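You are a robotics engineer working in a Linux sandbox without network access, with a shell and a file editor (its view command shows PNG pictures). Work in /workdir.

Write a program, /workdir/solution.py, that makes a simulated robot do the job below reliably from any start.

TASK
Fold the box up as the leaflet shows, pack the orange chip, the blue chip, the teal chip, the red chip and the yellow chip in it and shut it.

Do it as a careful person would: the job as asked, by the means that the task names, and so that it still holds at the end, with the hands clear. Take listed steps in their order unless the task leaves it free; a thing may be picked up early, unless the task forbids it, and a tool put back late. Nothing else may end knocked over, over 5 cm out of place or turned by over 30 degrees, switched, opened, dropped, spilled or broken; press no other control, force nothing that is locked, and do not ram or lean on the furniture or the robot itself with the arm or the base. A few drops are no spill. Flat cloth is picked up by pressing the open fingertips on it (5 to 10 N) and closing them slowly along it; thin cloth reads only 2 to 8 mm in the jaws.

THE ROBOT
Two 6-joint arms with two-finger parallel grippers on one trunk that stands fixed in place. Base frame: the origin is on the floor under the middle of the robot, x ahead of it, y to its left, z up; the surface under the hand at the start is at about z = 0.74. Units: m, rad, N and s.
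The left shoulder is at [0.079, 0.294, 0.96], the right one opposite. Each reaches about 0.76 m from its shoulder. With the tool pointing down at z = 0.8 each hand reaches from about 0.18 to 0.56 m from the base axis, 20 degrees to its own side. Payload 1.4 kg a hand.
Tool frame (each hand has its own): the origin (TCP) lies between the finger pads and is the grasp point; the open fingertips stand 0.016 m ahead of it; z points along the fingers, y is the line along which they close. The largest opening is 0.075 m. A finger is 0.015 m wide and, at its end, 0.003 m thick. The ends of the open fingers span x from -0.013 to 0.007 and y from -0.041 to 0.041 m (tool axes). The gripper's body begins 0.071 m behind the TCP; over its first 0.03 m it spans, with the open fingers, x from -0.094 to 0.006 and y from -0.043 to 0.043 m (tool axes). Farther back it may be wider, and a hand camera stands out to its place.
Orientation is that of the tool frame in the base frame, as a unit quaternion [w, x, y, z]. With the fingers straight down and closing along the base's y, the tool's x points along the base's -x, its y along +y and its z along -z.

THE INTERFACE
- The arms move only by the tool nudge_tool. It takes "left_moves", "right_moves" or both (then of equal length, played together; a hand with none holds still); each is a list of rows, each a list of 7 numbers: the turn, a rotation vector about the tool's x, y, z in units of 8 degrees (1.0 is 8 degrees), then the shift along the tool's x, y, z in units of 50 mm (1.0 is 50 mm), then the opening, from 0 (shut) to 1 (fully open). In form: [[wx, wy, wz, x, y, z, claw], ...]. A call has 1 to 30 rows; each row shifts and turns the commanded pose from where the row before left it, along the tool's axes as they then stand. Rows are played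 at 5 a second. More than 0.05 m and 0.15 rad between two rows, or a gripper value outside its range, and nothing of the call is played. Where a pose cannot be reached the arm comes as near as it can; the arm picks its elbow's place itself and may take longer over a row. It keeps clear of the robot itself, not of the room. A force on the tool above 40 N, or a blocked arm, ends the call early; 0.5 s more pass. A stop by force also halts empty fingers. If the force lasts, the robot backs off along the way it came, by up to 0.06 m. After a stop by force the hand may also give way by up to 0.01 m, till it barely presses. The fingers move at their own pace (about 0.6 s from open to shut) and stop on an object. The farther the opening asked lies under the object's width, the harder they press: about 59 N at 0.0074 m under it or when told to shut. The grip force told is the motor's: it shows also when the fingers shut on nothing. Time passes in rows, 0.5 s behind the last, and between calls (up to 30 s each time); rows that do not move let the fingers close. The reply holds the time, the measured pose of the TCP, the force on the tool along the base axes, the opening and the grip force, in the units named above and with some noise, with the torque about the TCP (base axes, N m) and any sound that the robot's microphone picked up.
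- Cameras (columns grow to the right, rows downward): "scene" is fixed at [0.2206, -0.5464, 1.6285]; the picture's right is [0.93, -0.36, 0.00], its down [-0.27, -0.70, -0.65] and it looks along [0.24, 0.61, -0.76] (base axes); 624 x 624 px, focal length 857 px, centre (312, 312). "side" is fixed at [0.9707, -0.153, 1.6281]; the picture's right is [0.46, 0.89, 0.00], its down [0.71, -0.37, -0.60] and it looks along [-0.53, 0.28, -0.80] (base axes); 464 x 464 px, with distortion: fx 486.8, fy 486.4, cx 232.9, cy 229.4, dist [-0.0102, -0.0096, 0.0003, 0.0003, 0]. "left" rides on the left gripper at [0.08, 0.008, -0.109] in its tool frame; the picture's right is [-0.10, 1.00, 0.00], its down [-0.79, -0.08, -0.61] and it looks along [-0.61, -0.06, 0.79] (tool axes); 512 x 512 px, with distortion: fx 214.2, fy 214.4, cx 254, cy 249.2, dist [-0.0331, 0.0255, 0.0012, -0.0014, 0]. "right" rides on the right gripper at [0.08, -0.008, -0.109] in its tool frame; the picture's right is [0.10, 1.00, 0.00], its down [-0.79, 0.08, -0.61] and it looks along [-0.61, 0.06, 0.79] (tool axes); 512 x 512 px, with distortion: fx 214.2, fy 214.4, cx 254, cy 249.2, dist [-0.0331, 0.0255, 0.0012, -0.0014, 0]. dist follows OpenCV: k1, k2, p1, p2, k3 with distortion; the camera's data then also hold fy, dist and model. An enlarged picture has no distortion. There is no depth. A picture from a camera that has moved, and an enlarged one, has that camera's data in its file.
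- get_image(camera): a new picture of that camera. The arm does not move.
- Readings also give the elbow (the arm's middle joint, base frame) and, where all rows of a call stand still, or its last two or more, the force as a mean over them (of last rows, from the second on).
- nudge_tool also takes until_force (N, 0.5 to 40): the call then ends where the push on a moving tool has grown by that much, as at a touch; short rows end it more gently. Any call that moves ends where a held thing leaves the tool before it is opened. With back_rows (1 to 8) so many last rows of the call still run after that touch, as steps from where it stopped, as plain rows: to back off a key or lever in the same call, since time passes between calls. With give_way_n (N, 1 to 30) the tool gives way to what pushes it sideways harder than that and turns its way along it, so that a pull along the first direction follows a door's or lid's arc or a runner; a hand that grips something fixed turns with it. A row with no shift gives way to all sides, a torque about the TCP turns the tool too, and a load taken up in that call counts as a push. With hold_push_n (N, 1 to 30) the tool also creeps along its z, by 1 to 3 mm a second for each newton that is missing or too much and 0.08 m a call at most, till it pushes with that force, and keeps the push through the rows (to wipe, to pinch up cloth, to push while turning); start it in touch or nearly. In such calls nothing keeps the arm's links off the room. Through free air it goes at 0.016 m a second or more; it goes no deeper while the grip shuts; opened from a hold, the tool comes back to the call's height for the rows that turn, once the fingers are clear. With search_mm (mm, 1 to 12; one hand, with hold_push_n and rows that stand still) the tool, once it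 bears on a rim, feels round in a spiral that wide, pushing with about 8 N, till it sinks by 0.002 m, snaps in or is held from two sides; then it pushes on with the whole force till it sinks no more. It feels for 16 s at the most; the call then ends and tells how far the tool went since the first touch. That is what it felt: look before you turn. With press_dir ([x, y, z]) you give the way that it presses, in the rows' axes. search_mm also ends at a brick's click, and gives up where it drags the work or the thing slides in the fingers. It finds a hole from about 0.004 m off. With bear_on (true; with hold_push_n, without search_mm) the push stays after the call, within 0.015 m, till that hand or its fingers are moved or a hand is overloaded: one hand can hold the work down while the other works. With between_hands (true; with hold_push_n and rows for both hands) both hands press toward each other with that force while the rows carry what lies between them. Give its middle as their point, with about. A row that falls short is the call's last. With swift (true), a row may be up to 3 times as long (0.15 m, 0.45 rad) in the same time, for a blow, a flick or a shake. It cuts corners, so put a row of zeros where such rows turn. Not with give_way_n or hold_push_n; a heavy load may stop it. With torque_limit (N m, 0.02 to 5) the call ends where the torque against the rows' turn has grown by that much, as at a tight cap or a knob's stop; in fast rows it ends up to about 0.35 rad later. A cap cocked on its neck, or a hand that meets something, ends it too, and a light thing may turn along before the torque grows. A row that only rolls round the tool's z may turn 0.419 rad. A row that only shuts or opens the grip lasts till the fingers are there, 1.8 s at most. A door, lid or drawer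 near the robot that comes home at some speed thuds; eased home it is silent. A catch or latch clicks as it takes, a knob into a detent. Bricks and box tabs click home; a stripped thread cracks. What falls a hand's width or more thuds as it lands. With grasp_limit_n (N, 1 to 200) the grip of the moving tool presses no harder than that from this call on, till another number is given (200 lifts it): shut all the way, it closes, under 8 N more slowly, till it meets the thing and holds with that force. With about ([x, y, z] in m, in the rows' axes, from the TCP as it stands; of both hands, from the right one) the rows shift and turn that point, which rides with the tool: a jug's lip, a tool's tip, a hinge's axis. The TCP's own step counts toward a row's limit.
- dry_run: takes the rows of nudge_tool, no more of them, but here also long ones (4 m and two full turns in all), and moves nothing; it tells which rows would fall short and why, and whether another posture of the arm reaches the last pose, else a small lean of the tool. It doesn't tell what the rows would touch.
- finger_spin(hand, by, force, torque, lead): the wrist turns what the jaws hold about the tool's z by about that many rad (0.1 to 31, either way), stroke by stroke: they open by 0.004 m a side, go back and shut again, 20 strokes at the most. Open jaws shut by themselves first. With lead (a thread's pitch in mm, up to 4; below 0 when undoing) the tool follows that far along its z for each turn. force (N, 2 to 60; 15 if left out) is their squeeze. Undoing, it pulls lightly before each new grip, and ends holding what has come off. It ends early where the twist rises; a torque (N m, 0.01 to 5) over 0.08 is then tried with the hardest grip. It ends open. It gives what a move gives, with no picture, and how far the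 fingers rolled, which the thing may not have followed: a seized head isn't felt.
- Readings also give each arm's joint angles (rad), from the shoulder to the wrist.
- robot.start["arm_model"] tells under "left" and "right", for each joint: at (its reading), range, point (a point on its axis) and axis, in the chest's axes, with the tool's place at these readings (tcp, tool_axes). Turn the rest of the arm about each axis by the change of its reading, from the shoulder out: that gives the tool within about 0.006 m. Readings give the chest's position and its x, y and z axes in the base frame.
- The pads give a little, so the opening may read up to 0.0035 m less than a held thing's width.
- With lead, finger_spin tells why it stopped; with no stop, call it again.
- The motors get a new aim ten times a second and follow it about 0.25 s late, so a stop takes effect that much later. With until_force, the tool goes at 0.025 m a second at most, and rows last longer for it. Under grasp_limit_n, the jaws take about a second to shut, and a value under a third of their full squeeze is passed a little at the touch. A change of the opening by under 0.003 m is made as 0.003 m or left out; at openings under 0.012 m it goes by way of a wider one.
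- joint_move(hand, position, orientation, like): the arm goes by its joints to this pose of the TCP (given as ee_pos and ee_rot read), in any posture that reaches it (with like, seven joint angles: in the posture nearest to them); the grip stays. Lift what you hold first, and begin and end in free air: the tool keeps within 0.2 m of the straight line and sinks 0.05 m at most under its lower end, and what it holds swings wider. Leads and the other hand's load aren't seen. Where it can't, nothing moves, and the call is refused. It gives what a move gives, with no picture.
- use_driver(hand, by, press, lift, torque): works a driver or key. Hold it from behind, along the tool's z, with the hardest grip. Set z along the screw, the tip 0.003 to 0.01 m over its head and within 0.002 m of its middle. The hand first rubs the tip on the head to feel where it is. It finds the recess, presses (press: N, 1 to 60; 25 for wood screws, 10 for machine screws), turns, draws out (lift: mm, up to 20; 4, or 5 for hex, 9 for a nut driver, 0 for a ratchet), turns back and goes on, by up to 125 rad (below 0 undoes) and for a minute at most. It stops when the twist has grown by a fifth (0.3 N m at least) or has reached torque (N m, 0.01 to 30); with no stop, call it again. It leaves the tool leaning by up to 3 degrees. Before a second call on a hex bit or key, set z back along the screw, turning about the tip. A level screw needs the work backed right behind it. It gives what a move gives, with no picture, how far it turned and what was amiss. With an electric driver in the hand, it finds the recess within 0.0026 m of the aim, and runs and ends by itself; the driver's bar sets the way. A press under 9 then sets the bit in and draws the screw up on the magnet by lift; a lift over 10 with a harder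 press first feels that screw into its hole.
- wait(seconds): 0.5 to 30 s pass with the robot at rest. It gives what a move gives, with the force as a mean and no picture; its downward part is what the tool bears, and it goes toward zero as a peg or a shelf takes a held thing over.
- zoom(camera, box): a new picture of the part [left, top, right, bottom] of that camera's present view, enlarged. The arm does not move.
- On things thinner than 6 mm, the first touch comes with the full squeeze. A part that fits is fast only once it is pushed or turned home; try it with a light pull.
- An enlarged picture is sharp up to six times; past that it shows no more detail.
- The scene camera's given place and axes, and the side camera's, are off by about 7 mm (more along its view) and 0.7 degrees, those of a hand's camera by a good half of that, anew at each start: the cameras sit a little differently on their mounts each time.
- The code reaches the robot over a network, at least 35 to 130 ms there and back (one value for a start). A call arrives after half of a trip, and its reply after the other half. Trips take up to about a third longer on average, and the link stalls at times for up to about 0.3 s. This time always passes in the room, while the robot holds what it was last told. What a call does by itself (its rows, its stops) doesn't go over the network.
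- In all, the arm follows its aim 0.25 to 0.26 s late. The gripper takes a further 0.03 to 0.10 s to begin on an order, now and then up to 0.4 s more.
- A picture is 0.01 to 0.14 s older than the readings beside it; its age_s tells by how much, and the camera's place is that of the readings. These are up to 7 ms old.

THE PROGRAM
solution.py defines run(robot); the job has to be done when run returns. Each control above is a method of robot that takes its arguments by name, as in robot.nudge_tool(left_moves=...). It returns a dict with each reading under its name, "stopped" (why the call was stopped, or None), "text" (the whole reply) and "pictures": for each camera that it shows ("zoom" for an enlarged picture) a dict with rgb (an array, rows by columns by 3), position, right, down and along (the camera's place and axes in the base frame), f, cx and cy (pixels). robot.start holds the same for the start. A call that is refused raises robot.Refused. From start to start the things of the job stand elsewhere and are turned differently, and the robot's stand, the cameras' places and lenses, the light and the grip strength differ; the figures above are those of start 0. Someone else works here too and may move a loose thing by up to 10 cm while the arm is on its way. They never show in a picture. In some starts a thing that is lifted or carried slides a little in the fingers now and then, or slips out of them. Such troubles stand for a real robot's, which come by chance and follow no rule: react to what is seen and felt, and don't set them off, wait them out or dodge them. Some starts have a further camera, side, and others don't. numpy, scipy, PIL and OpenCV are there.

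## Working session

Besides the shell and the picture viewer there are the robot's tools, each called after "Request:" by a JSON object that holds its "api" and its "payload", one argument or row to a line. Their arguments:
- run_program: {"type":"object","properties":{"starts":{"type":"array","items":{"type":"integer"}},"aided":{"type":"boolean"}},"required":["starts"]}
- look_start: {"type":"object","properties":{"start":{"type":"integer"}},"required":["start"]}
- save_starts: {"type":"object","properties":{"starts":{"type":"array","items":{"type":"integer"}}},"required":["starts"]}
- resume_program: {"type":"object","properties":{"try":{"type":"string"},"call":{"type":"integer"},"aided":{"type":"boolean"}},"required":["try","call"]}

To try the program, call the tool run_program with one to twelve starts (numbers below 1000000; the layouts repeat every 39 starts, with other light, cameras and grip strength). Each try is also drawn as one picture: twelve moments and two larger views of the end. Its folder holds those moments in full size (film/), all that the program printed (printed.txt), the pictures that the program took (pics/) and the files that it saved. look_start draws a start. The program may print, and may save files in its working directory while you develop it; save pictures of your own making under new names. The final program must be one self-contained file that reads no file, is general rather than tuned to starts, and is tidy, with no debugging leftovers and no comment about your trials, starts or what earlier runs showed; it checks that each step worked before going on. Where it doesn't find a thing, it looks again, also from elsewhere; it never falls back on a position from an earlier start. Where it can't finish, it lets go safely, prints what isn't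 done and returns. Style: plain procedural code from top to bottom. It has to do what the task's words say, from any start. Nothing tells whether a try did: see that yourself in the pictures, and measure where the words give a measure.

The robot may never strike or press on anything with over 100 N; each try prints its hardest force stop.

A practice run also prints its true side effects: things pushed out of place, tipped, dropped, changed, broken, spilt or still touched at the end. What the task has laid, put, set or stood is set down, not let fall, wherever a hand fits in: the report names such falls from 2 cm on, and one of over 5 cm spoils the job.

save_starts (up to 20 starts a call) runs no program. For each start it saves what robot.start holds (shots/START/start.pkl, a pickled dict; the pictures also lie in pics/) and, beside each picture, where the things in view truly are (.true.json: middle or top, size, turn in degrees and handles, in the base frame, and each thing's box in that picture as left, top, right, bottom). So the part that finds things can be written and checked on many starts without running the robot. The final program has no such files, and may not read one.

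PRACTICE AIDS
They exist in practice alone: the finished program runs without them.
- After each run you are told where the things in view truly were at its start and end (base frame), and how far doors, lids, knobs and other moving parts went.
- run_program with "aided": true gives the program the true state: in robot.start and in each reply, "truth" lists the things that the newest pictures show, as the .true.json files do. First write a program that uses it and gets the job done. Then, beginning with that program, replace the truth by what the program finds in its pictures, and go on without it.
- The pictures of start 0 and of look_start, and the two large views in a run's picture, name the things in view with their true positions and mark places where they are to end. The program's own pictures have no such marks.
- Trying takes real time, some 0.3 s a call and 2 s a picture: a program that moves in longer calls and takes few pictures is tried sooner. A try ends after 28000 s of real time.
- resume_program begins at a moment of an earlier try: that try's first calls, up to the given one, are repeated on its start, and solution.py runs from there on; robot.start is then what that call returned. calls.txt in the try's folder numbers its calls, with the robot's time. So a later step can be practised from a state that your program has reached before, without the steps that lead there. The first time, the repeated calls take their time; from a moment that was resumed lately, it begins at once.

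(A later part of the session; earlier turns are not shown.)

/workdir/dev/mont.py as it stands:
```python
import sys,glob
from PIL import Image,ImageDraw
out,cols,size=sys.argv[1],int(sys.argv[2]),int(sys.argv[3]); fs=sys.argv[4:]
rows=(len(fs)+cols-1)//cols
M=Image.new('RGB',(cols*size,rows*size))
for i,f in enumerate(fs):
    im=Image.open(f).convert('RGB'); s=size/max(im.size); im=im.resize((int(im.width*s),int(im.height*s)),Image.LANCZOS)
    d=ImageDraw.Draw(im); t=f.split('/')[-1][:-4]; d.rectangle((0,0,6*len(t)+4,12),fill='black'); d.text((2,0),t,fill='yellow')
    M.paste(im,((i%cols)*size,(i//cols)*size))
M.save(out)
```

```bash
cd /workdir; cat src/b_arm.py src/c_to_look.py; ls runs/127_start213 runs/127_start213/pics | head -100
```

```text
# ---------------------------------------------------------------- the arms

SHOULDER = {"left": np.array([0.06, 0.3, 0.96]), "right": np.array([0.06, -0.3, 0.96])}
LOW = np.array([-2.55, -1.5, 0.12, -1.52, 0.06, -2.04])
HIGH = np.array([2.55, 2.03, 3.03, 1.52, 3.08, 2.04])
# An arm at the joint angles HOME, from its shoulder: a point on each axis with that axis, and the tool.
HOME = np.array([0, 0, 1, 1, 1, 0]) * math.pi / 2
JOINTS = np.array([[[0, 0, 0], [0, 0, -1]], [[0.02, 0, 0], [0, 1, 0]], [[0.02, 0, 0.264], [0, 1, 0]],
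                   [[0.265, 0, 0.324], [0, 1, 0]], [[0.265, 0, 0.25], [1, 0, 0]], [[0.265, 0, 0.25], [0, 0, 1]]])
TOOL = frame(np.diag([-1.0, 1, -1]), (0.221, 0, 0.0837))
# Give per N m of each joint: of its motor, which the readings show, and of its gear, which they do not.
SOFT = np.array([0.0038, 0.0035, 0.005, 0.06, 0.057, 0.1])
SAG = np.radians([0, 0.04, 0.1, 0.6, 0.4, 0])
PARK = {"left": frame(tool_axes(0.6, 0.4), (0.33, 0.52, 0.95)), "right": frame(tool_axes(0, 0.4), (0.36, -0.3, 0.95))}
NOW = {}
ARMS = {}


def fk(hand, q):
    """The tool pose for six joint angles, and each joint's point and axis."""
    T, joints = frame(p=SHOULDER[hand]), []
    for (point, axis), angle in zip(JOINTS, q - HOME):
        joints.append((apply(T, point), T[:3, :3] @ axis))
        T = T @ hinge(point, axis, angle)
    return T @ TOOL, joints


def ik(hand, T):
    """Joint angles for a tool pose, elbow up; None where it is too far."""
    w = apply(T, (-0.044, 0, -0.1663)) - SHOULDER[hand]
    azimuth = math.atan2(w[1], w[0])
    R = turn(UP * -azimuth) @ T[:3, :3]
    pitch, lean = math.atan2(R[0, 2], -R[2, 2]), math.asin(np.clip(R[1, 2], -1, 1))
    x, z = math.hypot(w[0], w[1]) - 0.02 - 0.074 * math.sin(pitch), w[2] + 0.074 * math.cos(pitch)
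    upper, fore, kink = 0.264, math.hypot(0.245, 0.06), math.atan2(0.06, 0.245)
    c = (x * x + z * z - upper ** 2 - fore ** 2) / (2 * upper * fore)
    if abs(c) >= 1:
        return None
    bend = math.acos(c)
    shoulder = math.atan2(x, z) - math.atan2(fore * math.sin(bend), upper + fore * math.cos(bend))
    rest = turn([-lean, 0, 0]) @ turn([0, pitch, 0]) @ R
    return np.array([-azimuth, shoulder, bend + kink, math.pi - pitch - shoulder - bend - kink, math.pi / 2 + lean,
                     math.atan2(-rest[0, 1], rest[1, 1])])


def sag(T, joints):
    """How far the arm's own weight bends its gears."""
    points, axes = np.array(joints).transpose(1, 0, 2)
    masses = [(1.47, (points[1] + points[2]) / 2, 2), (0.98, (points[2] + points[3]) / 2, 3), (0.87, points[4], 4),
              (0.7, apply(T, (-0.04, 0, -0.1)), 6)]
    levers = np.array([sum(kg * (p - points[j]) for kg, p, borne_by in masses if j < borne_by) for j in range(6)])
    return -9.81 * SAG * (axes[:, 0] * levers[:, 1] - axes[:, 1] * levers[:, 0])


def margin(hand, T):
    """How far, in rad, the pose lies inside the joints' ranges."""
    q = ik(hand, T)
    return -9 if q is None else min((q - LOW).min(), (HIGH - q).min())


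def radial(hand, point):
    return math.atan2(*(point - SHOULDER[hand])[1::-1])


def radius(hand, point):
    return np.linalg.norm((point - SHOULDER[hand])[:2])


def far_pitch(hand, point, least):
    """How many degrees the hand has to be tipped out to reach a point near the table."""
    return max(least, 31 + (radius(hand, point) - 0.6) * 230)


def read_pose(hand):
    w, x, y, z = NOW["reply"][hand + "_ee_rot"]
    return frame(Rotation.from_quat([x, y, z, w]).as_matrix(), NOW["reply"][hand + "_ee_pos"])


def read_gap(hand):
    return NOW["reply"][hand + "_finger_gap"]


def read_grip(hand):
    return NOW["reply"][hand + "_grip_force"]


def true_pose(hand):
    """Where the tool really is, by its readings, the calibration and the load that the motors show."""
    arm = ARMS[hand]
    q = ik(hand, read_pose(hand))
    bent = SAG / SOFT * (q - ik(hand, arm["aim"]) + arm["bias"])
    return lifted(arm["shift"] @ fk(hand, q + arm["offsets"] + sag(*fk(hand, q)) + bent)[0], arm["level"])


def aim_for(hand, T, load=None):
    """The command that puts the real tool at T while it bears load: (force on the tool, its point in the tool)."""
    arm = ARMS[hand]
    q = ik(hand, inverse(arm["shift"]) @ lifted(T, -arm["level"]))
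    if q is not None:
        pose, joints = fk(hand, q)
        q = q - arm["offsets"] - sag(pose, joints) + arm["trim"]
        if load is not None:
            q -= (SOFT + SAG) * [np.cross(apply(pose, load[1]) - point, load[0]) @ axis for point, axis in joints]
    if q is None or (q < LOW).any() or (q > HIGH).any() or ik(hand, fk(hand, q)[0]) is None:
        raise Blocked(f"the {hand} hand cannot reach {T[:3, 3].round(2)}")
    return fk(hand, q)[0]


def between(hand, a, b, step, swing):
    """Poses from a to b on a straight line, turning the way the joints would."""
    qa, qb = ik(hand, a), ik(hand, b)
    n = max(1, math.ceil(np.linalg.norm(b[:3, 3] - a[:3, 3]) / step), math.ceil(np.linalg.norm(turn_of(a[:3, :3].T @ b[:3, :3])) / swing))
    if n > 3:
        n = max(n, math.ceil(abs(qb - qa).max() / swing))
    while True:
        poses = [frame(fk(hand, qa + (qb - qa) * t)[0][:3, :3], a[:3, 3] + (b[:3, 3] - a[:3, 3]) * t) for t in np.arange(1, n + 1) / n]
        if all(np.linalg.norm(turn_of(p[:3, :3].T @ q[:3, :3])) < 0.148 for p, q in zip([a] + poses, poses)):
            return poses
        n += 1


def rows_for(start, path):
    rows = []
    for pose, gap in path:
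        d = twist_of(inverse(start) @ pose)
        rows.append([*map(float, d[:3] / D(8)), *map(float, d[3:] / 0.05), float(np.clip(gap / OPEN, 0, 1))])
        start = pose
    return rows


def move(hand, poses, gap=None, load=None, step=0.03, swing=0.12, holding=False, **options):
    """Take the real tool through poses; gap and load hold for all of them or are given for each."""
    arm = ARMS[hand]
    poses = [poses] if isinstance(poses, np.ndarray) else poses
    gaps = np.broadcast_to(arm["gap"] if gap is None else gap, len(poses))
    loads = load if isinstance(load, list) else [load] * len(poses)
    arm["unsure"] |= load is not None
    path, last, last_gap = [], arm["aim"], gaps[0]
    for pose, gap, load in zip(poses, gaps, loads):
        part = between(hand, last, aim_for(hand, pose, load), step, swing)
        path += zip(part, np.linspace(last_gap, gap, len(part) + 1)[1:])
        last, last_gap = part[-1], gap
    slips = 0
    while path:
        reply = NOW["reply"] = NOW["robot"].nudge_tool(**{hand + "_moves": rows_for(arm["aim"], path[:30])}, **options)
        NOW["clicks"] += reply["text"].count("click")
        arm["aim"], arm["gap"] = path[:30][-1]
        stopped = reply["stopped"] or ("out of reach" if "out of reach" in reply["text"] else "")
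        if not stopped:
            path = path[30:]
            continue
        # A stop sets the commands of both hands back to where the hands stand.
        other = "left" if hand == "right" else "right"
        pressing = ARMS[other]["aim"]
        for reset in (hand, other) if reply["stopped"] else (hand,):
            ARMS[reset].update(aim=read_pose(reset), unsure=True)
        slips += 1
        # Card that slides between the fingers ends a call too, which matters only when something is carried.
        if holding or slips > 8 or "held thing" not in stopped:
            arm["gap"] = min(read_gap(hand), OPEN) if read_grip(hand) < 15 else 0
            raise Blocked(stopped)
        if np.linalg.norm((pressing - ARMS[other]["aim"])[:3, 3]) > 0.005:
            back = [(pose, ARMS[other]["gap"]) for pose in between(other, ARMS[other]["aim"], pressing, step, swing)]
            NOW["robot"].nudge_tool(**{other + "_moves": rows_for(ARMS[other]["aim"], back)})
            ARMS[other]["aim"] = pressing
        row = re.search(r"row (\d+)", stopped)
        path = path[min(int(row[1]) if row else 30, len(path)) - 1:]
        path = [(pose, path[0][1]) for pose in between(hand, arm["aim"], path[0][0], step, swing)] + path[1:]


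def can_go(hand, poses):
    """Whether the hand gets through these poses within its reach and clear of the robot."""
    try:
        aims = [ARMS[hand]["aim"]] + [aim_for(hand, T) for T in poses]
    except Blocked:
        return False
    path = [(pose, OPEN) for a, b in zip(aims, aims[1:]) for pose in between(hand, a, b, 0.05, 0.14)[::-3][::-1]]
    try:
        return "short" not in NOW["robot"].dry_run(**{hand + "_moves": rows_for(aims[0], path)})["text"]
    except NOW["robot"].Refused:
        return False


def settle(hand, T, gap=None, **options):
    """Go to T in free air and trim away the error that the joints' friction leaves."""
    arm = ARMS[hand]
    arm["trim"] = arm["bias"]
    move(hand, [T] * 2, gap, **options)
    arm["trim"] = np.clip(ik(hand, arm["aim"]) - ik(hand, read_pose(hand)), -0.03, 0.03)
    arm["bias"] = 0.7 * arm["bias"] + 0.3 * arm["trim"]


def correct(hand, T, gain):
    """Trim the next commands by a share of the way that is still missing to T."""
    arm = ARMS[hand]
    error = ik(hand, inverse(arm["shift"]) @ T) - ik(hand, inverse(arm["shift"]) @ true_pose(hand))
    most = np.array([0.02, 0.02, 0.025, 0.12, 0.12, 0.05])
    arm["trim"] = np.clip(arm["trim"] + gain * error, -most, most)


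def restate(hand):
    """Rows are relative, and a stop or a load leaves their origin unsure; a joint move in free air fixes it again."""
    T = read_pose(hand)
    x, y, z, w = map(float, Rotation.from_matrix(T[:3, :3]).as_quat())
    try:
        NOW["reply"] = NOW["robot"].joint_move(hand=hand, position=T[:3, 3].tolist(), orientation=[w, x, y, z],
                                               like=NOW["reply"][hand + "_joint angles"])
    except NOW["robot"].Refused:
        return
    ARMS[hand].update(aim=T, unsure=False)


def rise(hand, height=0.085):
    """Go straight up until the fingertips are this high above the table, tipping the hand out where reach asks for it."""
    T = true_pose(hand)
    dz = TABLE + TIP + height - T[2, 3]
    if dz > 0.003:
        axis = np.cross(T[:3, 3] - SHOULDER[hand], UP)
        tipped = [lifted(frame(turn(unit(axis) * a) @ T[:3, :3], T[:3, 3]), dz) for a in (0, 0.15, 0.3, 0.45)]
        move(hand, max(tipped, key=lambda U: min(margin(hand, U), 0.12, margin(hand, T))))
    lag = twist_of(inverse(ARMS[hand]["aim"]) @ read_pose(hand))
    if ARMS[hand]["unsure"] or np.linalg.norm(lag[:3]) > D(2.5) or np.linalg.norm(lag[3:]) > 0.009:
        restate(hand)


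def hover(hand, T, gap=None, height=0.085):
    """Rise to the travelling height and go over T."""
    rise(hand, height)
    move(hand, lifted(T, max(0, TABLE + TIP + height - T[2, 3])), gap)


def park(hand, height=0.12):
    rise(hand, height)
    move(hand, PARK[hand])


def let_go(hand):
    """Open the fingers, take the load off the hand and lift it."""
    ARMS[hand]["trim"] = ARMS[hand]["bias"]
    for _ in range(3):
        try:
            move(hand, [lifted(true_pose(hand), 0.003)] * 2, min(read_gap(hand) + 0.014, OPEN), grasp_limit_n=200)
            return rise(hand)
        except Blocked:
            continue


def wait(seconds):
    NOW["reply"] = NOW["robot"].wait(seconds=seconds)
# ---------------------------------------------------------------- calibrating and looking

def find_blank():
    """Look over the table's left half, from one place after another, until the flat blank shows."""
    for x, y, turned in ((0.42, 0.22, 0), (0.42, 0.1, -0.5), (0.42, 0.33, 0.6), (0.55, 0.25, 0), (0.42, 0.45, 0)):
        view = attempt(view_from_above, "left", np.array([x, y, TABLE]), 0.23, turned, 0.16)
        fit = view and fit_blank(view, flat_pose(x, y - MIDDLE[1], 0), 0.2, 180)
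        if fit:
            BOX["pose"] = shifted(fit["pose"], (view["pose"] - fit["view"]["pose"])[:3, 3] * (1, 1, 0))
            return
    raise Stuck("the blank is not to be seen")


def survey_poses(hand, count):
    """Tool poses of all sorts from which the hand's camera sees the flat blank, in an order that keeps the ways short."""
    rng, poses = np.random.default_rng(len(hand) + count), []
    for k in range(4000):
        target = apply(BOX["pose"], (rng.uniform(-0.06, 0.06), rng.uniform(-0.06, 0.16), 0))
        wide = k / 4000
        T = view_pose(hand, target, rng.uniform(0.24, 0.34 + 0.6 * wide), radial(hand, target) + rng.uniform(-1.5, 1.5),
                      rng.uniform(-0.35, 0.7), rng.uniform(-0.65, 0.65))
        if 0.09 < T[2, 3] - TABLE < 0.26 and 0.29 < T[0, 3] < 0.5 and abs(T[1, 3] - SHOULDER[hand][1]) < 0.45 and margin(hand, T) > 0.2:
            poses.append(T)
        if len(poses) == count:
            break
    return sorted(poses, key=lambda T: ik(hand, T)[5])


def fit_arms(sightings):
    """Fit both arms' joint offsets, camera mounts and stands, and the blank's place, to the cameras' sightings of the blank."""
    start = BOX["pose"]
    spread = np.r_[np.tile(np.r_[np.radians([0.7, 0.5, 0.5, 2, 2, 2, 0.3, 0.3, 0.3]), [0.003] * 3, 0.005, 0.005], 2), 0.1, 0.1, 0.3]

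    def errors(x):
        x = x * spread
        for hand, own in zip(SHOULDER, (x[:14], x[14:28])):
            ARMS[hand].update(offsets=own[:6], mount=ARMS[hand]["told_mount"] @ twist(own[6:12]), shift=frame(p=(*own[12:], 0)))
        BOX["pose"] = start @ flat_pose(*x[28:], z=0)
        return np.array([weight @ twist_of(inverse(BOX["pose"] @ seen) @ hand_camera(hand, q)) for hand, q, seen, weight in sightings])

    def robust(x):
        e = errors(x)
        size = np.sum(e * e, 1, keepdims=True) / 12 + 1e-9
        return np.r_[(e * np.sqrt(np.log1p(size) / size)).ravel(), x]

    x = least_squares(lambda x: np.r_[errors(x).ravel() * 0.3, x], np.zeros(31), max_nfev=6).x
    return np.linalg.norm(errors(least_squares(robust, x, max_nfev=12).x), axis=1)


def sight_blank(hand, count, sightings):
    for T in survey_poses(hand, count):
        if can_go(hand, [T]):
            move(hand, [T] * 3, OPEN)
            view = take_view(hand, apply(BOX["pose"], OUTLINE * 1.15))
            fit = fit_blank(view, BOX["pose"], 0.07, 12)
            if fit:
                noise = np.linalg.inv(fit["information"][:6, :6]) + np.diag(np.repeat([D(0.12), 0.0006], 3) ** 2)
                sightings.append((hand, view["joints"], inverse(fit["pose"]) @ fit["view"]["pose"], np.linalg.cholesky(np.linalg.inv(noise)).T))
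                if sum(s[0] == hand for s in sightings) in (1, 2, 4):
                    fit_arms(sightings)
    park(hand)


def calibrate():
    """Find the blank, and learn from views of it where the hands and their cameras really are."""
    for _ in range(3):
        park("right")
        find_blank()
        park("left")
        sightings = []
        for hand, count in (("left", 10), ("right", 14), ("left", 6)):
            sight_blank(hand, count, sightings)
        if len(sightings) >= 12:
            errors, hands = fit_arms(sightings), np.array([s[0] for s in sightings])
            if all((errors[hands == hand] < 6).sum() >= max(6, 0.75 * (hands == hand).sum()) for hand in SHOULDER):
                return
    raise Stuck("the hands' cameras do not agree on the blank")


def viewpoints(hand, names):
    """Where to aim for these creases, and the turns from the radial to look from: first across the crease, then unlike that."""
    target = apply(BOX["pose"], (0, 0.03, 0.01))
    if not names:
        return target, [0, 0.6, -0.6, 0]
    crease = apply(panel_frames(BOX["pose"], BOX["angles"])[names[0]], PANELS[names[0]][1])
    target = target + 0.7 * (crease - target)
    if hand == "right" or "ear" in names[0]:
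        return target, [0, 0.6, -0.6, 0]
    across = {turned: math.cos(radial(hand, target) + turned - yaw_of(crease_frame(names[0], BOX["pose"]))) for turned in (0, 0.5, -0.5, 1, -1)}
    first = max(across, key=lambda turned: abs(across[turned]) + 0.25 * (across[turned] < 0) - 0.25 * abs(turned))
    return target, [first] + sorted(across, key=lambda turned: -abs(across[turned] - across[first]) - 0.2 * abs(turned - first))[:3]


def look(*names, hand="left"):
    """Bring the box's pose and these creases' angles up to date, looking again from elsewhere in doubt. Gives the last view."""
    height, fits = 0.11 if BOX["angles"]["back wall"] < 10 and "back wall" not in names else 0.17, []
    for k in range(4):
        target, turns = viewpoints(hand, names)
        view = attempt(view_from_above, hand, target, 0.19 if fits or k % 2 == 0 else 0.28, turns[k], height)
        found = view and fit_box(view, names)
        if not found:
            continue
        doubt = np.linalg.norm((found["pose"] - BOX["pose"])[:3, 3]) > 0.05 or found["share"] < 0.56
        fits.append(found)
        fit, lead = fit_creases(fits, names) if names else (found, math.inf)
        BOX["pose"] = fit["pose"]
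        if not doubt and lead > 10 or len(fits) == 3:
            break
    if not fits:
        raise Stuck("the box is not to be seen")
    BOX["angles"] = fit["angles"]
    return fit["view"]


def find_board():
    """Find the chips, and under them their board."""
    middle = np.array([0.42, -0.08, TABLE + BOARD_HEIGHT + CHIP_HEIGHT])
    for turned in (0, 0.5, -0.5, 0):
        view = view_from_above("right", middle, 0.24, turned)
        seen = squares(view, flat_pose(*middle[:2], 0, middle[2]), 0.26, np.radians(range(0, 90, 6)), 0.002)
        seen = {colour: pose[:3, 3] for colour, (worth, pose) in seen.items() if worth > 0.28}
        CHIPS.update(seen)
        if seen:
            middle = np.median(list(seen.values()), 0)
            BOARD["pose"], share = fit_board(view, middle)
            if len(seen) == len(HUES) and share > 0.4:
                break
    park("right")
    if not BOARD:
        raise Stuck("the chips are not to be seen")


def find_chip(hand, colour):
    """The pose of a chip's underside: from close by where it was last seen, else from farther off and from other sides."""
    places = [(CHIPS.get(colour, BOARD["pose"][:3, 3]), 0.13, 0), (BOARD["pose"][:3, 3], 0.24, 0.5), (BOX["pose"][:3, 3], 0.2, 0),
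              (BOARD["pose"][:3, 3], 0.24, -0.5), (np.array([0.42, 0.05, TABLE]), 0.28, 0), (np.array([0.42, -0.3, TABLE]), 0.28, 0)]
    for middle, reach, turned in places:
        for _ in range(2):
            view = attempt(view_from_above, hand, middle, reach, turned, 0.11 if hand == "right" and middle[1] < 0.1 else 0.17)
            chip = view and sight_chip(view, colour, middle, reach)
            if chip is None:
                break
            CHIPS[colour] = chip[:3, 3]
            if reach < 0.15 or in_box(CHIPS[colour]):
                return chip
            middle, reach = CHIPS[colour], 0.13
    raise Stuck(f"the {colour} chip is not to be seen")
runs/127_start213:
calls.txt
film
film.png
pics
printed.txt
solution.py

runs/127_start213/pics:
000_left.json
000_left.png
000_right.json
000_right.png
000_scene.json
000_scene.png
000_side.json
000_side.png
004_zoom.json
004_zoom.png
009_zoom.json
009_zoom.png
013_zoom.json
013_zoom.png
016_zoom.json
016_zoom.png
020_zoom.json
020_zoom.png
023_zoom.json
023_zoom.png
027_zoom.json
027_zoom.png
031_zoom.json
031_zoom.png
034_zoom.json
034_zoom.png
038_zoom.json
038_zoom.png
041_zoom.json
041_zoom.png
046_zoom.json
046_zoom.png
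050_zoom.json
050_zoom.png
054_zoom.json
054_zoom.png
057_zoom.json
057_zoom.png
061_zoom.json
061_zoom.png
064_zoom.json
064_zoom.png
068_zoom.json
068_zoom.png
071_zoom.json
071_zoom.png
075_zoom.json
075_zoom.png
078_zoom.json
078_zoom.png
082_zoom.json
082_zoom.png
085_zoom.json
085_zoom.png
089_zoom.json
089_zoom.png
092_zoom.json
092_zoom.png
097_zoom.json
097_zoom.png
101_zoom.json
101_zoom.png
104_zoom.json
104_zoom.png
108_zoom.json
108_zoom.png
111_zoom.json
111_zoom.png
115_zoom.json
115_zoom.png
120_zoom.json
120_zoom.png
134_zoom.json
134_zoom.png
146_zoom.json
146_zoom.png
159_zoom.json
159_zoom.png
172_zoom.json
172_zoom.png
176_zoom.json
176_zoom.png
191_zoom.json
191_zoom.png
209_zoom.json
209_zoom.png
220_zoom.json
220_zoom.png
233_zoom.json
233_zoom.png
246_zoom.json
```

```bash
cd /workdir; cat src/a_geom.py
```

```text
"""Fold a roll-end mailer from its flat blank, pack five chips in it and shut it.

Poses are 4x4 matrices in the base frame; lengths are in m and angles in rad unless they pass through D().
The box's own frame has x to its right, y toward the lid and its origin in the middle of its floor.
"""
import math
import re

import cv2
import numpy as np
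from scipy.ndimage import maximum_filter
from scipy.optimize import least_squares
from scipy.spatial.transform import Rotation

D = math.radians
UP = np.array([0.0, 0.0, 1.0])
TABLE = 0.74
CARD = 0.003
TIP = 0.016
OPEN = 0.075


class Blocked(Exception):
    """A move was out of reach or ended early."""


class Stuck(Exception):
    """A step did not work, also when it was tried again."""


# ---------------------------------------------------------------- geometry

def unit(v):
    v = np.asarray(v, float)
    return v / np.linalg.norm(v)


def wrap(angle):
    return (angle + math.pi) % (2 * math.pi) - math.pi


def turn(vec):
    return cv2.Rodrigues(np.asarray(vec, float))[0]


def turn_of(R):
    return Rotation.from_matrix(R).as_rotvec()


def frame(R=np.eye(3), p=(0, 0, 0)):
    T = np.eye(4)
    T[:3, :3], T[:3, 3] = R, p
    return T


def inverse(T):
    return frame(T[:3, :3].T, -T[:3, :3].T @ T[:3, 3])


def apply(T, points):
    return np.asarray(points, float) @ T[:3, :3].T + T[:3, 3]


def twist(x):
    return frame(turn(x[:3]), x[3:6])


def twist_of(T):
    return np.r_[turn_of(T[:3, :3]), T[:3, 3]]


def shifted(T, v):
    return frame(T[:3, :3], T[:3, 3] + v)


def lifted(T, dz):
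    return shifted(T, dz * UP)


def hinge(point, axis, angle):
    R = turn(np.asarray(axis, float) * angle)
    return frame(R, point - R @ point)


def flat_pose(x, y, yaw, z=TABLE + CARD / 2):
    return frame(turn(UP * yaw), (x, y, z))


def yaw_of(T):
    return math.atan2(T[1, 0], T[0, 0])


def tool_axes(heading, pitch=0.0, lean=0.0):
    """Fingers down with the camera looking toward heading; pitch swings the tips that way, lean to its left."""
    return turn(UP * heading) @ turn([lean, 0, 0]) @ turn([0, -pitch, 0]) @ np.diag([-1.0, 1, -1])


def tip_at(point, R, tip=(0.004, 0, TIP)):
    """The tool pose with axes R that has the given point of the tool at point."""
    return frame(R, point - R @ tip)


# ---------------------------------------------------------------- the blank

def make_panels():
    """name: (parent, point on the crease, crease axis, outline), for the flat blank."""
    def whole(half):
        return half + [(-x, y) for x, y in half[::-1]]

    def own(s, points):
        return [(s * x, y) for x, y in points][::s]

    panels = {
        "floor": (None, (0, 0), (1, 0), whole([(96.5, -69), (96.5, 69)])),
        "front wall": ("floor", (0, -69), (-1, 0), whole([(97.9, -114.2), (97.9, -76), (96.5, -69)])),
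        "wall top": ("front wall", (0, -114.2), (-1, 0), whole([(93.3, -120.9), (93.6, -114.2)])),
        "inner wall": ("wall top", (0, -120.9), (-1, 0),
                       whole([(35.2, -162.5), (37, -165.5), (68.8, -165.5), (70.6, -162.5), (90.9, -162.5), (93.3, -120.9)])),
        "back wall": ("floor", (0, 69), (1, 0), whole([(96.5, 69), (96.5, 114)])),
        "lid": ("back wall", (0, 114), (1, 0), whole([(92.5, 114), (92.5, 242.2)])),
        "flap": ("lid", (0, 242.2), (1, 0), whole([(87.3, 242.2), (75.8, 278.8)])),
    }
    for tag, s in (("right", 1), ("left", -1)):
        panels[tag + " side"] = ("floor", (s * 96.5, 0), (0, -s),
                                 own(s, [(96.5, -65.8), (141.5, -65.8), (141.5, 65.8), (96.5, 65.8)]))
        panels[tag + " front ear"] = (tag + " side", (s * 119.6, -65.6), (-1, 0),
                                      own(s, [(99.8, -123.4), (129.4, -123.4), (139.4, -103.8), (139.4, -65.6), (99.8, -65.6)]))
        panels[tag + " back ear"] = (tag + " side", (s * 119.6, 65.6), (1, 0),
                                     own(s, [(99.8, 65.6), (139.6, 65.6), (139.6, 98.1), (129.6, 117.9), (99.8, 117.9)]))
        panels[tag + " wing"] = ("lid", (s * 92.3, 190), (0, -s),
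                                 own(s, [(92.3, 120.2), (99, 121.7), (106.5, 127), (114.1, 135), (129.3, 162.1), (129.3, 221.1), (92.3, 235.5)]))
    return {name: (parent, np.r_[point, 0] / 1000, np.r_[axis, 0.0], np.array(outline) / 1000)
            for name, (parent, point, axis, outline) in panels.items()}


PANELS = make_panels()
NAMES = list(PANELS)
OUTLINE = np.array([(x, y, 0) for panel in PANELS.values() for x, y in panel[3]])
MIDDLE = np.array([0, 0.057, 0])
BOX = {"pose": None, "angles": dict.fromkeys(NAMES[1:], 0.0), "wrapped": False}


def panel_frames(pose, angles):
    """For each panel, the map from flat-blank coordinates to the frame that pose is given in; angles in degrees."""
    frames = {}
    for name, (parent, point, axis, _) in PANELS.items():
        frames[name] = pose if parent is None else frames[parent] @ hinge(point, axis, D(angles.get(name, 0)))
    return frames


def crease_frame(name, pose):
    """A frame on the table at this panel's crease, with x pointing out over the panel."""
    _, point, axis, _ = PANELS[name]
    return pose @ frame(turn(UP * math.atan2(axis[0], -axis[1])), point)
[ctx10] vision wired in: src c_see_box, c_see_chips, c_to_look; build ./b.sh a_ b_ c_ d_ e_ z_ (z_ = dev log only)
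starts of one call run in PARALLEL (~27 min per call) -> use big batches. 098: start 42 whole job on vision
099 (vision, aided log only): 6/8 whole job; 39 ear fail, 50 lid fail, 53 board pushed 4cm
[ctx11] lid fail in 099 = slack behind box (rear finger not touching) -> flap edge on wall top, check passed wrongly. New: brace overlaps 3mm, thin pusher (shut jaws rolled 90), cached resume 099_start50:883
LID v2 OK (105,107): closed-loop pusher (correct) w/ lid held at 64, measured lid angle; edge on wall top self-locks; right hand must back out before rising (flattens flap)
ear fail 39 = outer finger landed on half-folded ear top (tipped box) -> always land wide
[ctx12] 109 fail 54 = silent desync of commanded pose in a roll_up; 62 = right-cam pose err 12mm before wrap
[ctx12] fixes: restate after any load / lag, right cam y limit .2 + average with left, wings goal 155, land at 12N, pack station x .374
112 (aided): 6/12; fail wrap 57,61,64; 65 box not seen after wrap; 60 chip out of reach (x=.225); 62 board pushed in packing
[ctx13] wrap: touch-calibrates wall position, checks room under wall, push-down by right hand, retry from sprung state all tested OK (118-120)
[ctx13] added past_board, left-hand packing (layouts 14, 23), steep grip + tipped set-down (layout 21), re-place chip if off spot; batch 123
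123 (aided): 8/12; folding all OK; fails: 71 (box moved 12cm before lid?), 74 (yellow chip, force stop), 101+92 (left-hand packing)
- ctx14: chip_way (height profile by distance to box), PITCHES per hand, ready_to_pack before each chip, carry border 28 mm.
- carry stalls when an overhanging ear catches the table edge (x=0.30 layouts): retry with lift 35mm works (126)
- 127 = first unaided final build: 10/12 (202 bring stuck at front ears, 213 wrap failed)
```

```bash
cd /workdir/runs/127_start213; cat printed.txt; wc -l calls.txt; ls pics | grep png | tail -50 | tr '\n' ' '; ls film; tail -5 calls.txt | cut -c1-300
```

```text
Stopped: the front wall does not stay wrapped. Not done: fold the front wall, crease the wings and the flap, raise the back wall, pack the orange chip, pack the blue chip, pack the teal chip, pack the red chip, pack the yellow chip, shut the lid.
914 calls.txt
324_zoom.png 327_zoom.png 330_zoom.png 345_zoom.png 348_zoom.png 363_zoom.png 373_zoom.png 388_zoom.png 403_zoom.png 417_zoom.png 432_zoom.png 444_zoom.png 454_zoom.png 467_zoom.png 478_zoom.png 490_zoom.png 504_zoom.png 514_zoom.png 519_zoom.png 586_zoom.png 589_zoom.png 594_zoom.png 658_zoom.png 662_zoom.png 665_zoom.png 668_zoom.png 718_zoom.png 721_zoom.png 724_zoom.png 727_zoom.png 731_zoom.png 734_zoom.png 737_zoom.png 785_zoom.png 788_zoom.png 791_zoom.png 796_zoom.png 844_zoom.png 847_zoom.png 850_zoom.png 853_zoom.png 857_zoom.png 905_zoom.png 908_zoom.png 911_zoom.png 914_zoom.png 918_zoom.png 966_zoom.png 969_zoom.png 972_zoom.png 00_0s.png
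01_56s.png
02_95s.png
03_153s.png
04_218s.png
05_370s.png
06_527s.png
07_790s.png
08_927s.png
09_1145s.png
10_1338s.png
11_1639s.png
910 1629.6 s zoom
911 1634.3 s nudge_tool
912 1635.1 s nudge_tool
913 1636.2 s nudge_tool
914 1639.2 s nudge_tool
```

View /workdir/runs/127_start213/film.png

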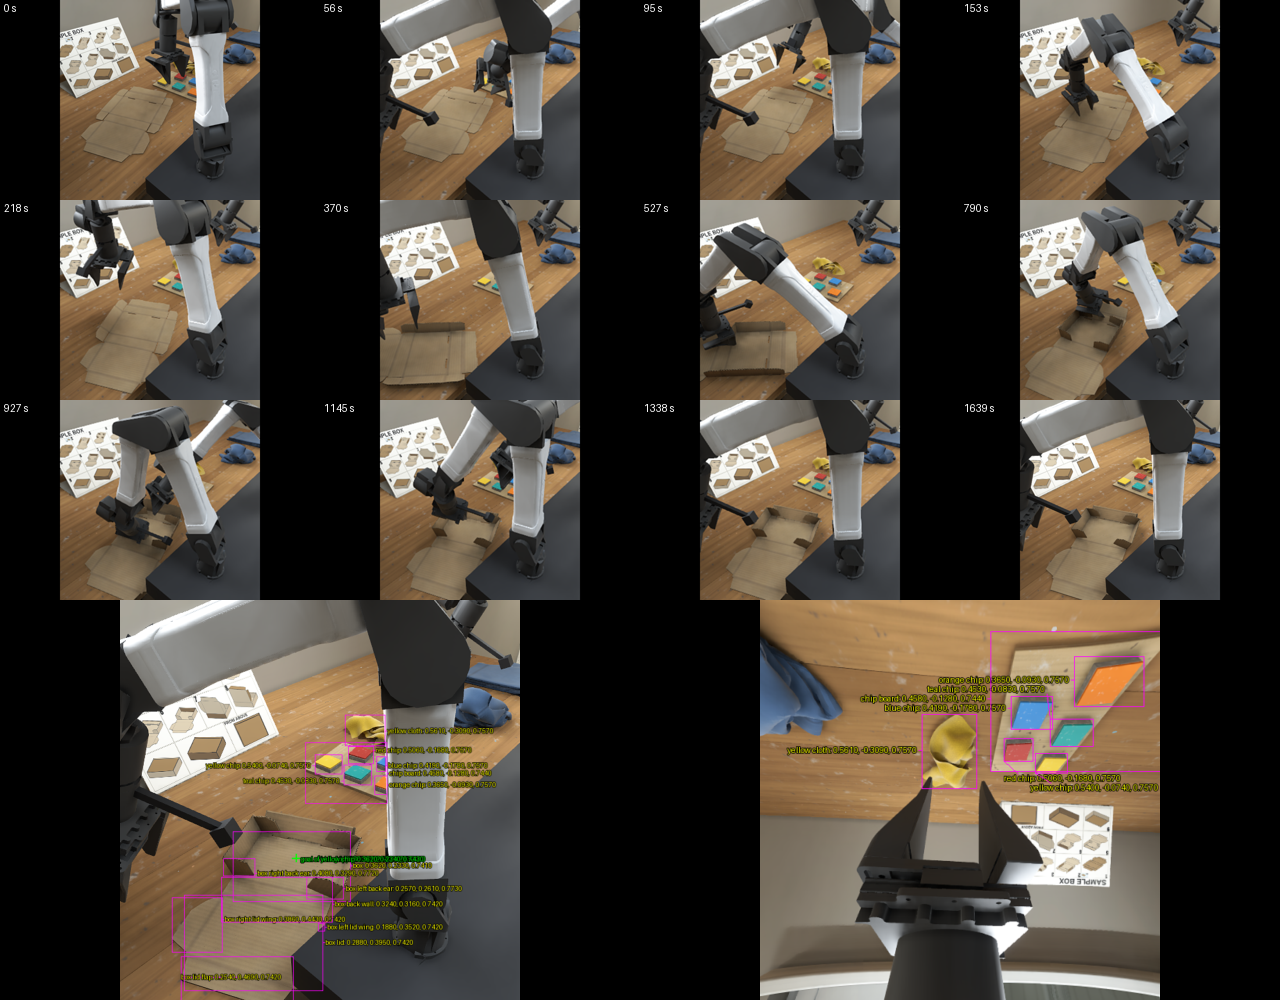

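```bash
cd /workdir/runs/127_start213/pics; python3 ../../../dev/mont.py /tmp/m.png 3 520 454_zoom.png 467_zoom.png 514_zoom.png 519_zoom.png 586_zoom.png 589_zoom.png 594_zoom.png 658_zoom.png 662_zoom.png; sed -n 455,560p ../calls.txt | awk '{printf "%s:%s:%s ", $1,$2,substr($4,1,5)}'
```

```text
455:891.9:nudge 456:892.9:nudge 457:896.9:nudge 458:899.3:nudge 459:900.8:nudge 460:902.0:nudge 461:902.2:dry_r 462:905.0:nudge 463:905.2:zoom 464:908.2:nudge 465:909.1:joint 466:909.2:dry_r 467:912.8:nudge 468:913.0:zoom 469:916.2:nudge 470:917.6:nudge 471:919.3:nudge 472:920.3:nudge 473:922.5:nudge 474:923.5:nudge 475:924.7:nudge 476:925.8:nudge 477:927.4:nudge 478:928.5:nudge 479:929.7:nudge 480:931.4:nudge 481:932.6:nudge 482:933.9:nudge 483:935.1:nudge 484:936.8:nudge 485:938.4:nudge 486:940.0:nudge 487:943.7:wait 488:945.3:nudge 489:947.0:nudge 490:948.8:nudge 491:949.8:nudge 492:951.0:nudge 493:952.3:nudge 494:953.6:nudge 495:954.9:nudge 496:956.1:nudge 497:957.3:nudge 498:958.6:nudge 499:960.3:nudge 500:961.7:nudge 501:963.0:nudge 502:964.2:nudge 503:965.5:nudge 504:966.7:nudge 505:967.9:nudge 506:969.2:nudge 507:970.9:nudge 508:972.6:nudge 509:974.3:nudge 510:975.6:nudge 511:977.0:nudge 512:978.9:nudge 513:980.1:nudge 514:981.3:nudge 515:982.6:nudge 516:984.2:nudge 517:985.4:nudge 518:986.7:nudge 519:987.9:nudge 520:989.2:nudge 521:990.6:nudge 522:991.8:nudge 523:992.9:nudge 524:993.8:joint 525:994.9:nudge 526:998.8:nudge 527:1000.0:nudge 528:1000.8:nudge 529:1002.0:nudge 530:1002.9:joint 531:1003.0:dry_r 532:1006.3:nudge 533:1006.4:zoom 534:1019.2:dry_r 535:1023.1:nudge 536:1023.2:zoom 537:1027.8:nudge 538:1028.0:dry_r 539:1031.6:nudge 540:1031.7:zoom 541:1034.8:nudge 542:1036.3:nudge 543:1037.9:nudge 544:1040.0:nudge 545:1041.0:nudge 546:1042.2:nudge 547:1043.3:nudge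 548:1045.1:nudge 549:1046.2:nudge 550:1047.2:nudge 551:1048.4:nudge 552:1050.0:nudge 553:1051.3:nudge 554:1052.5:nudge 555:1053.8:nudge 556:1055.5:nudge 557:1057.1:nudge 558:1058.8:nudge 559:1062.4:wait 560:1064.0:nudge 
```

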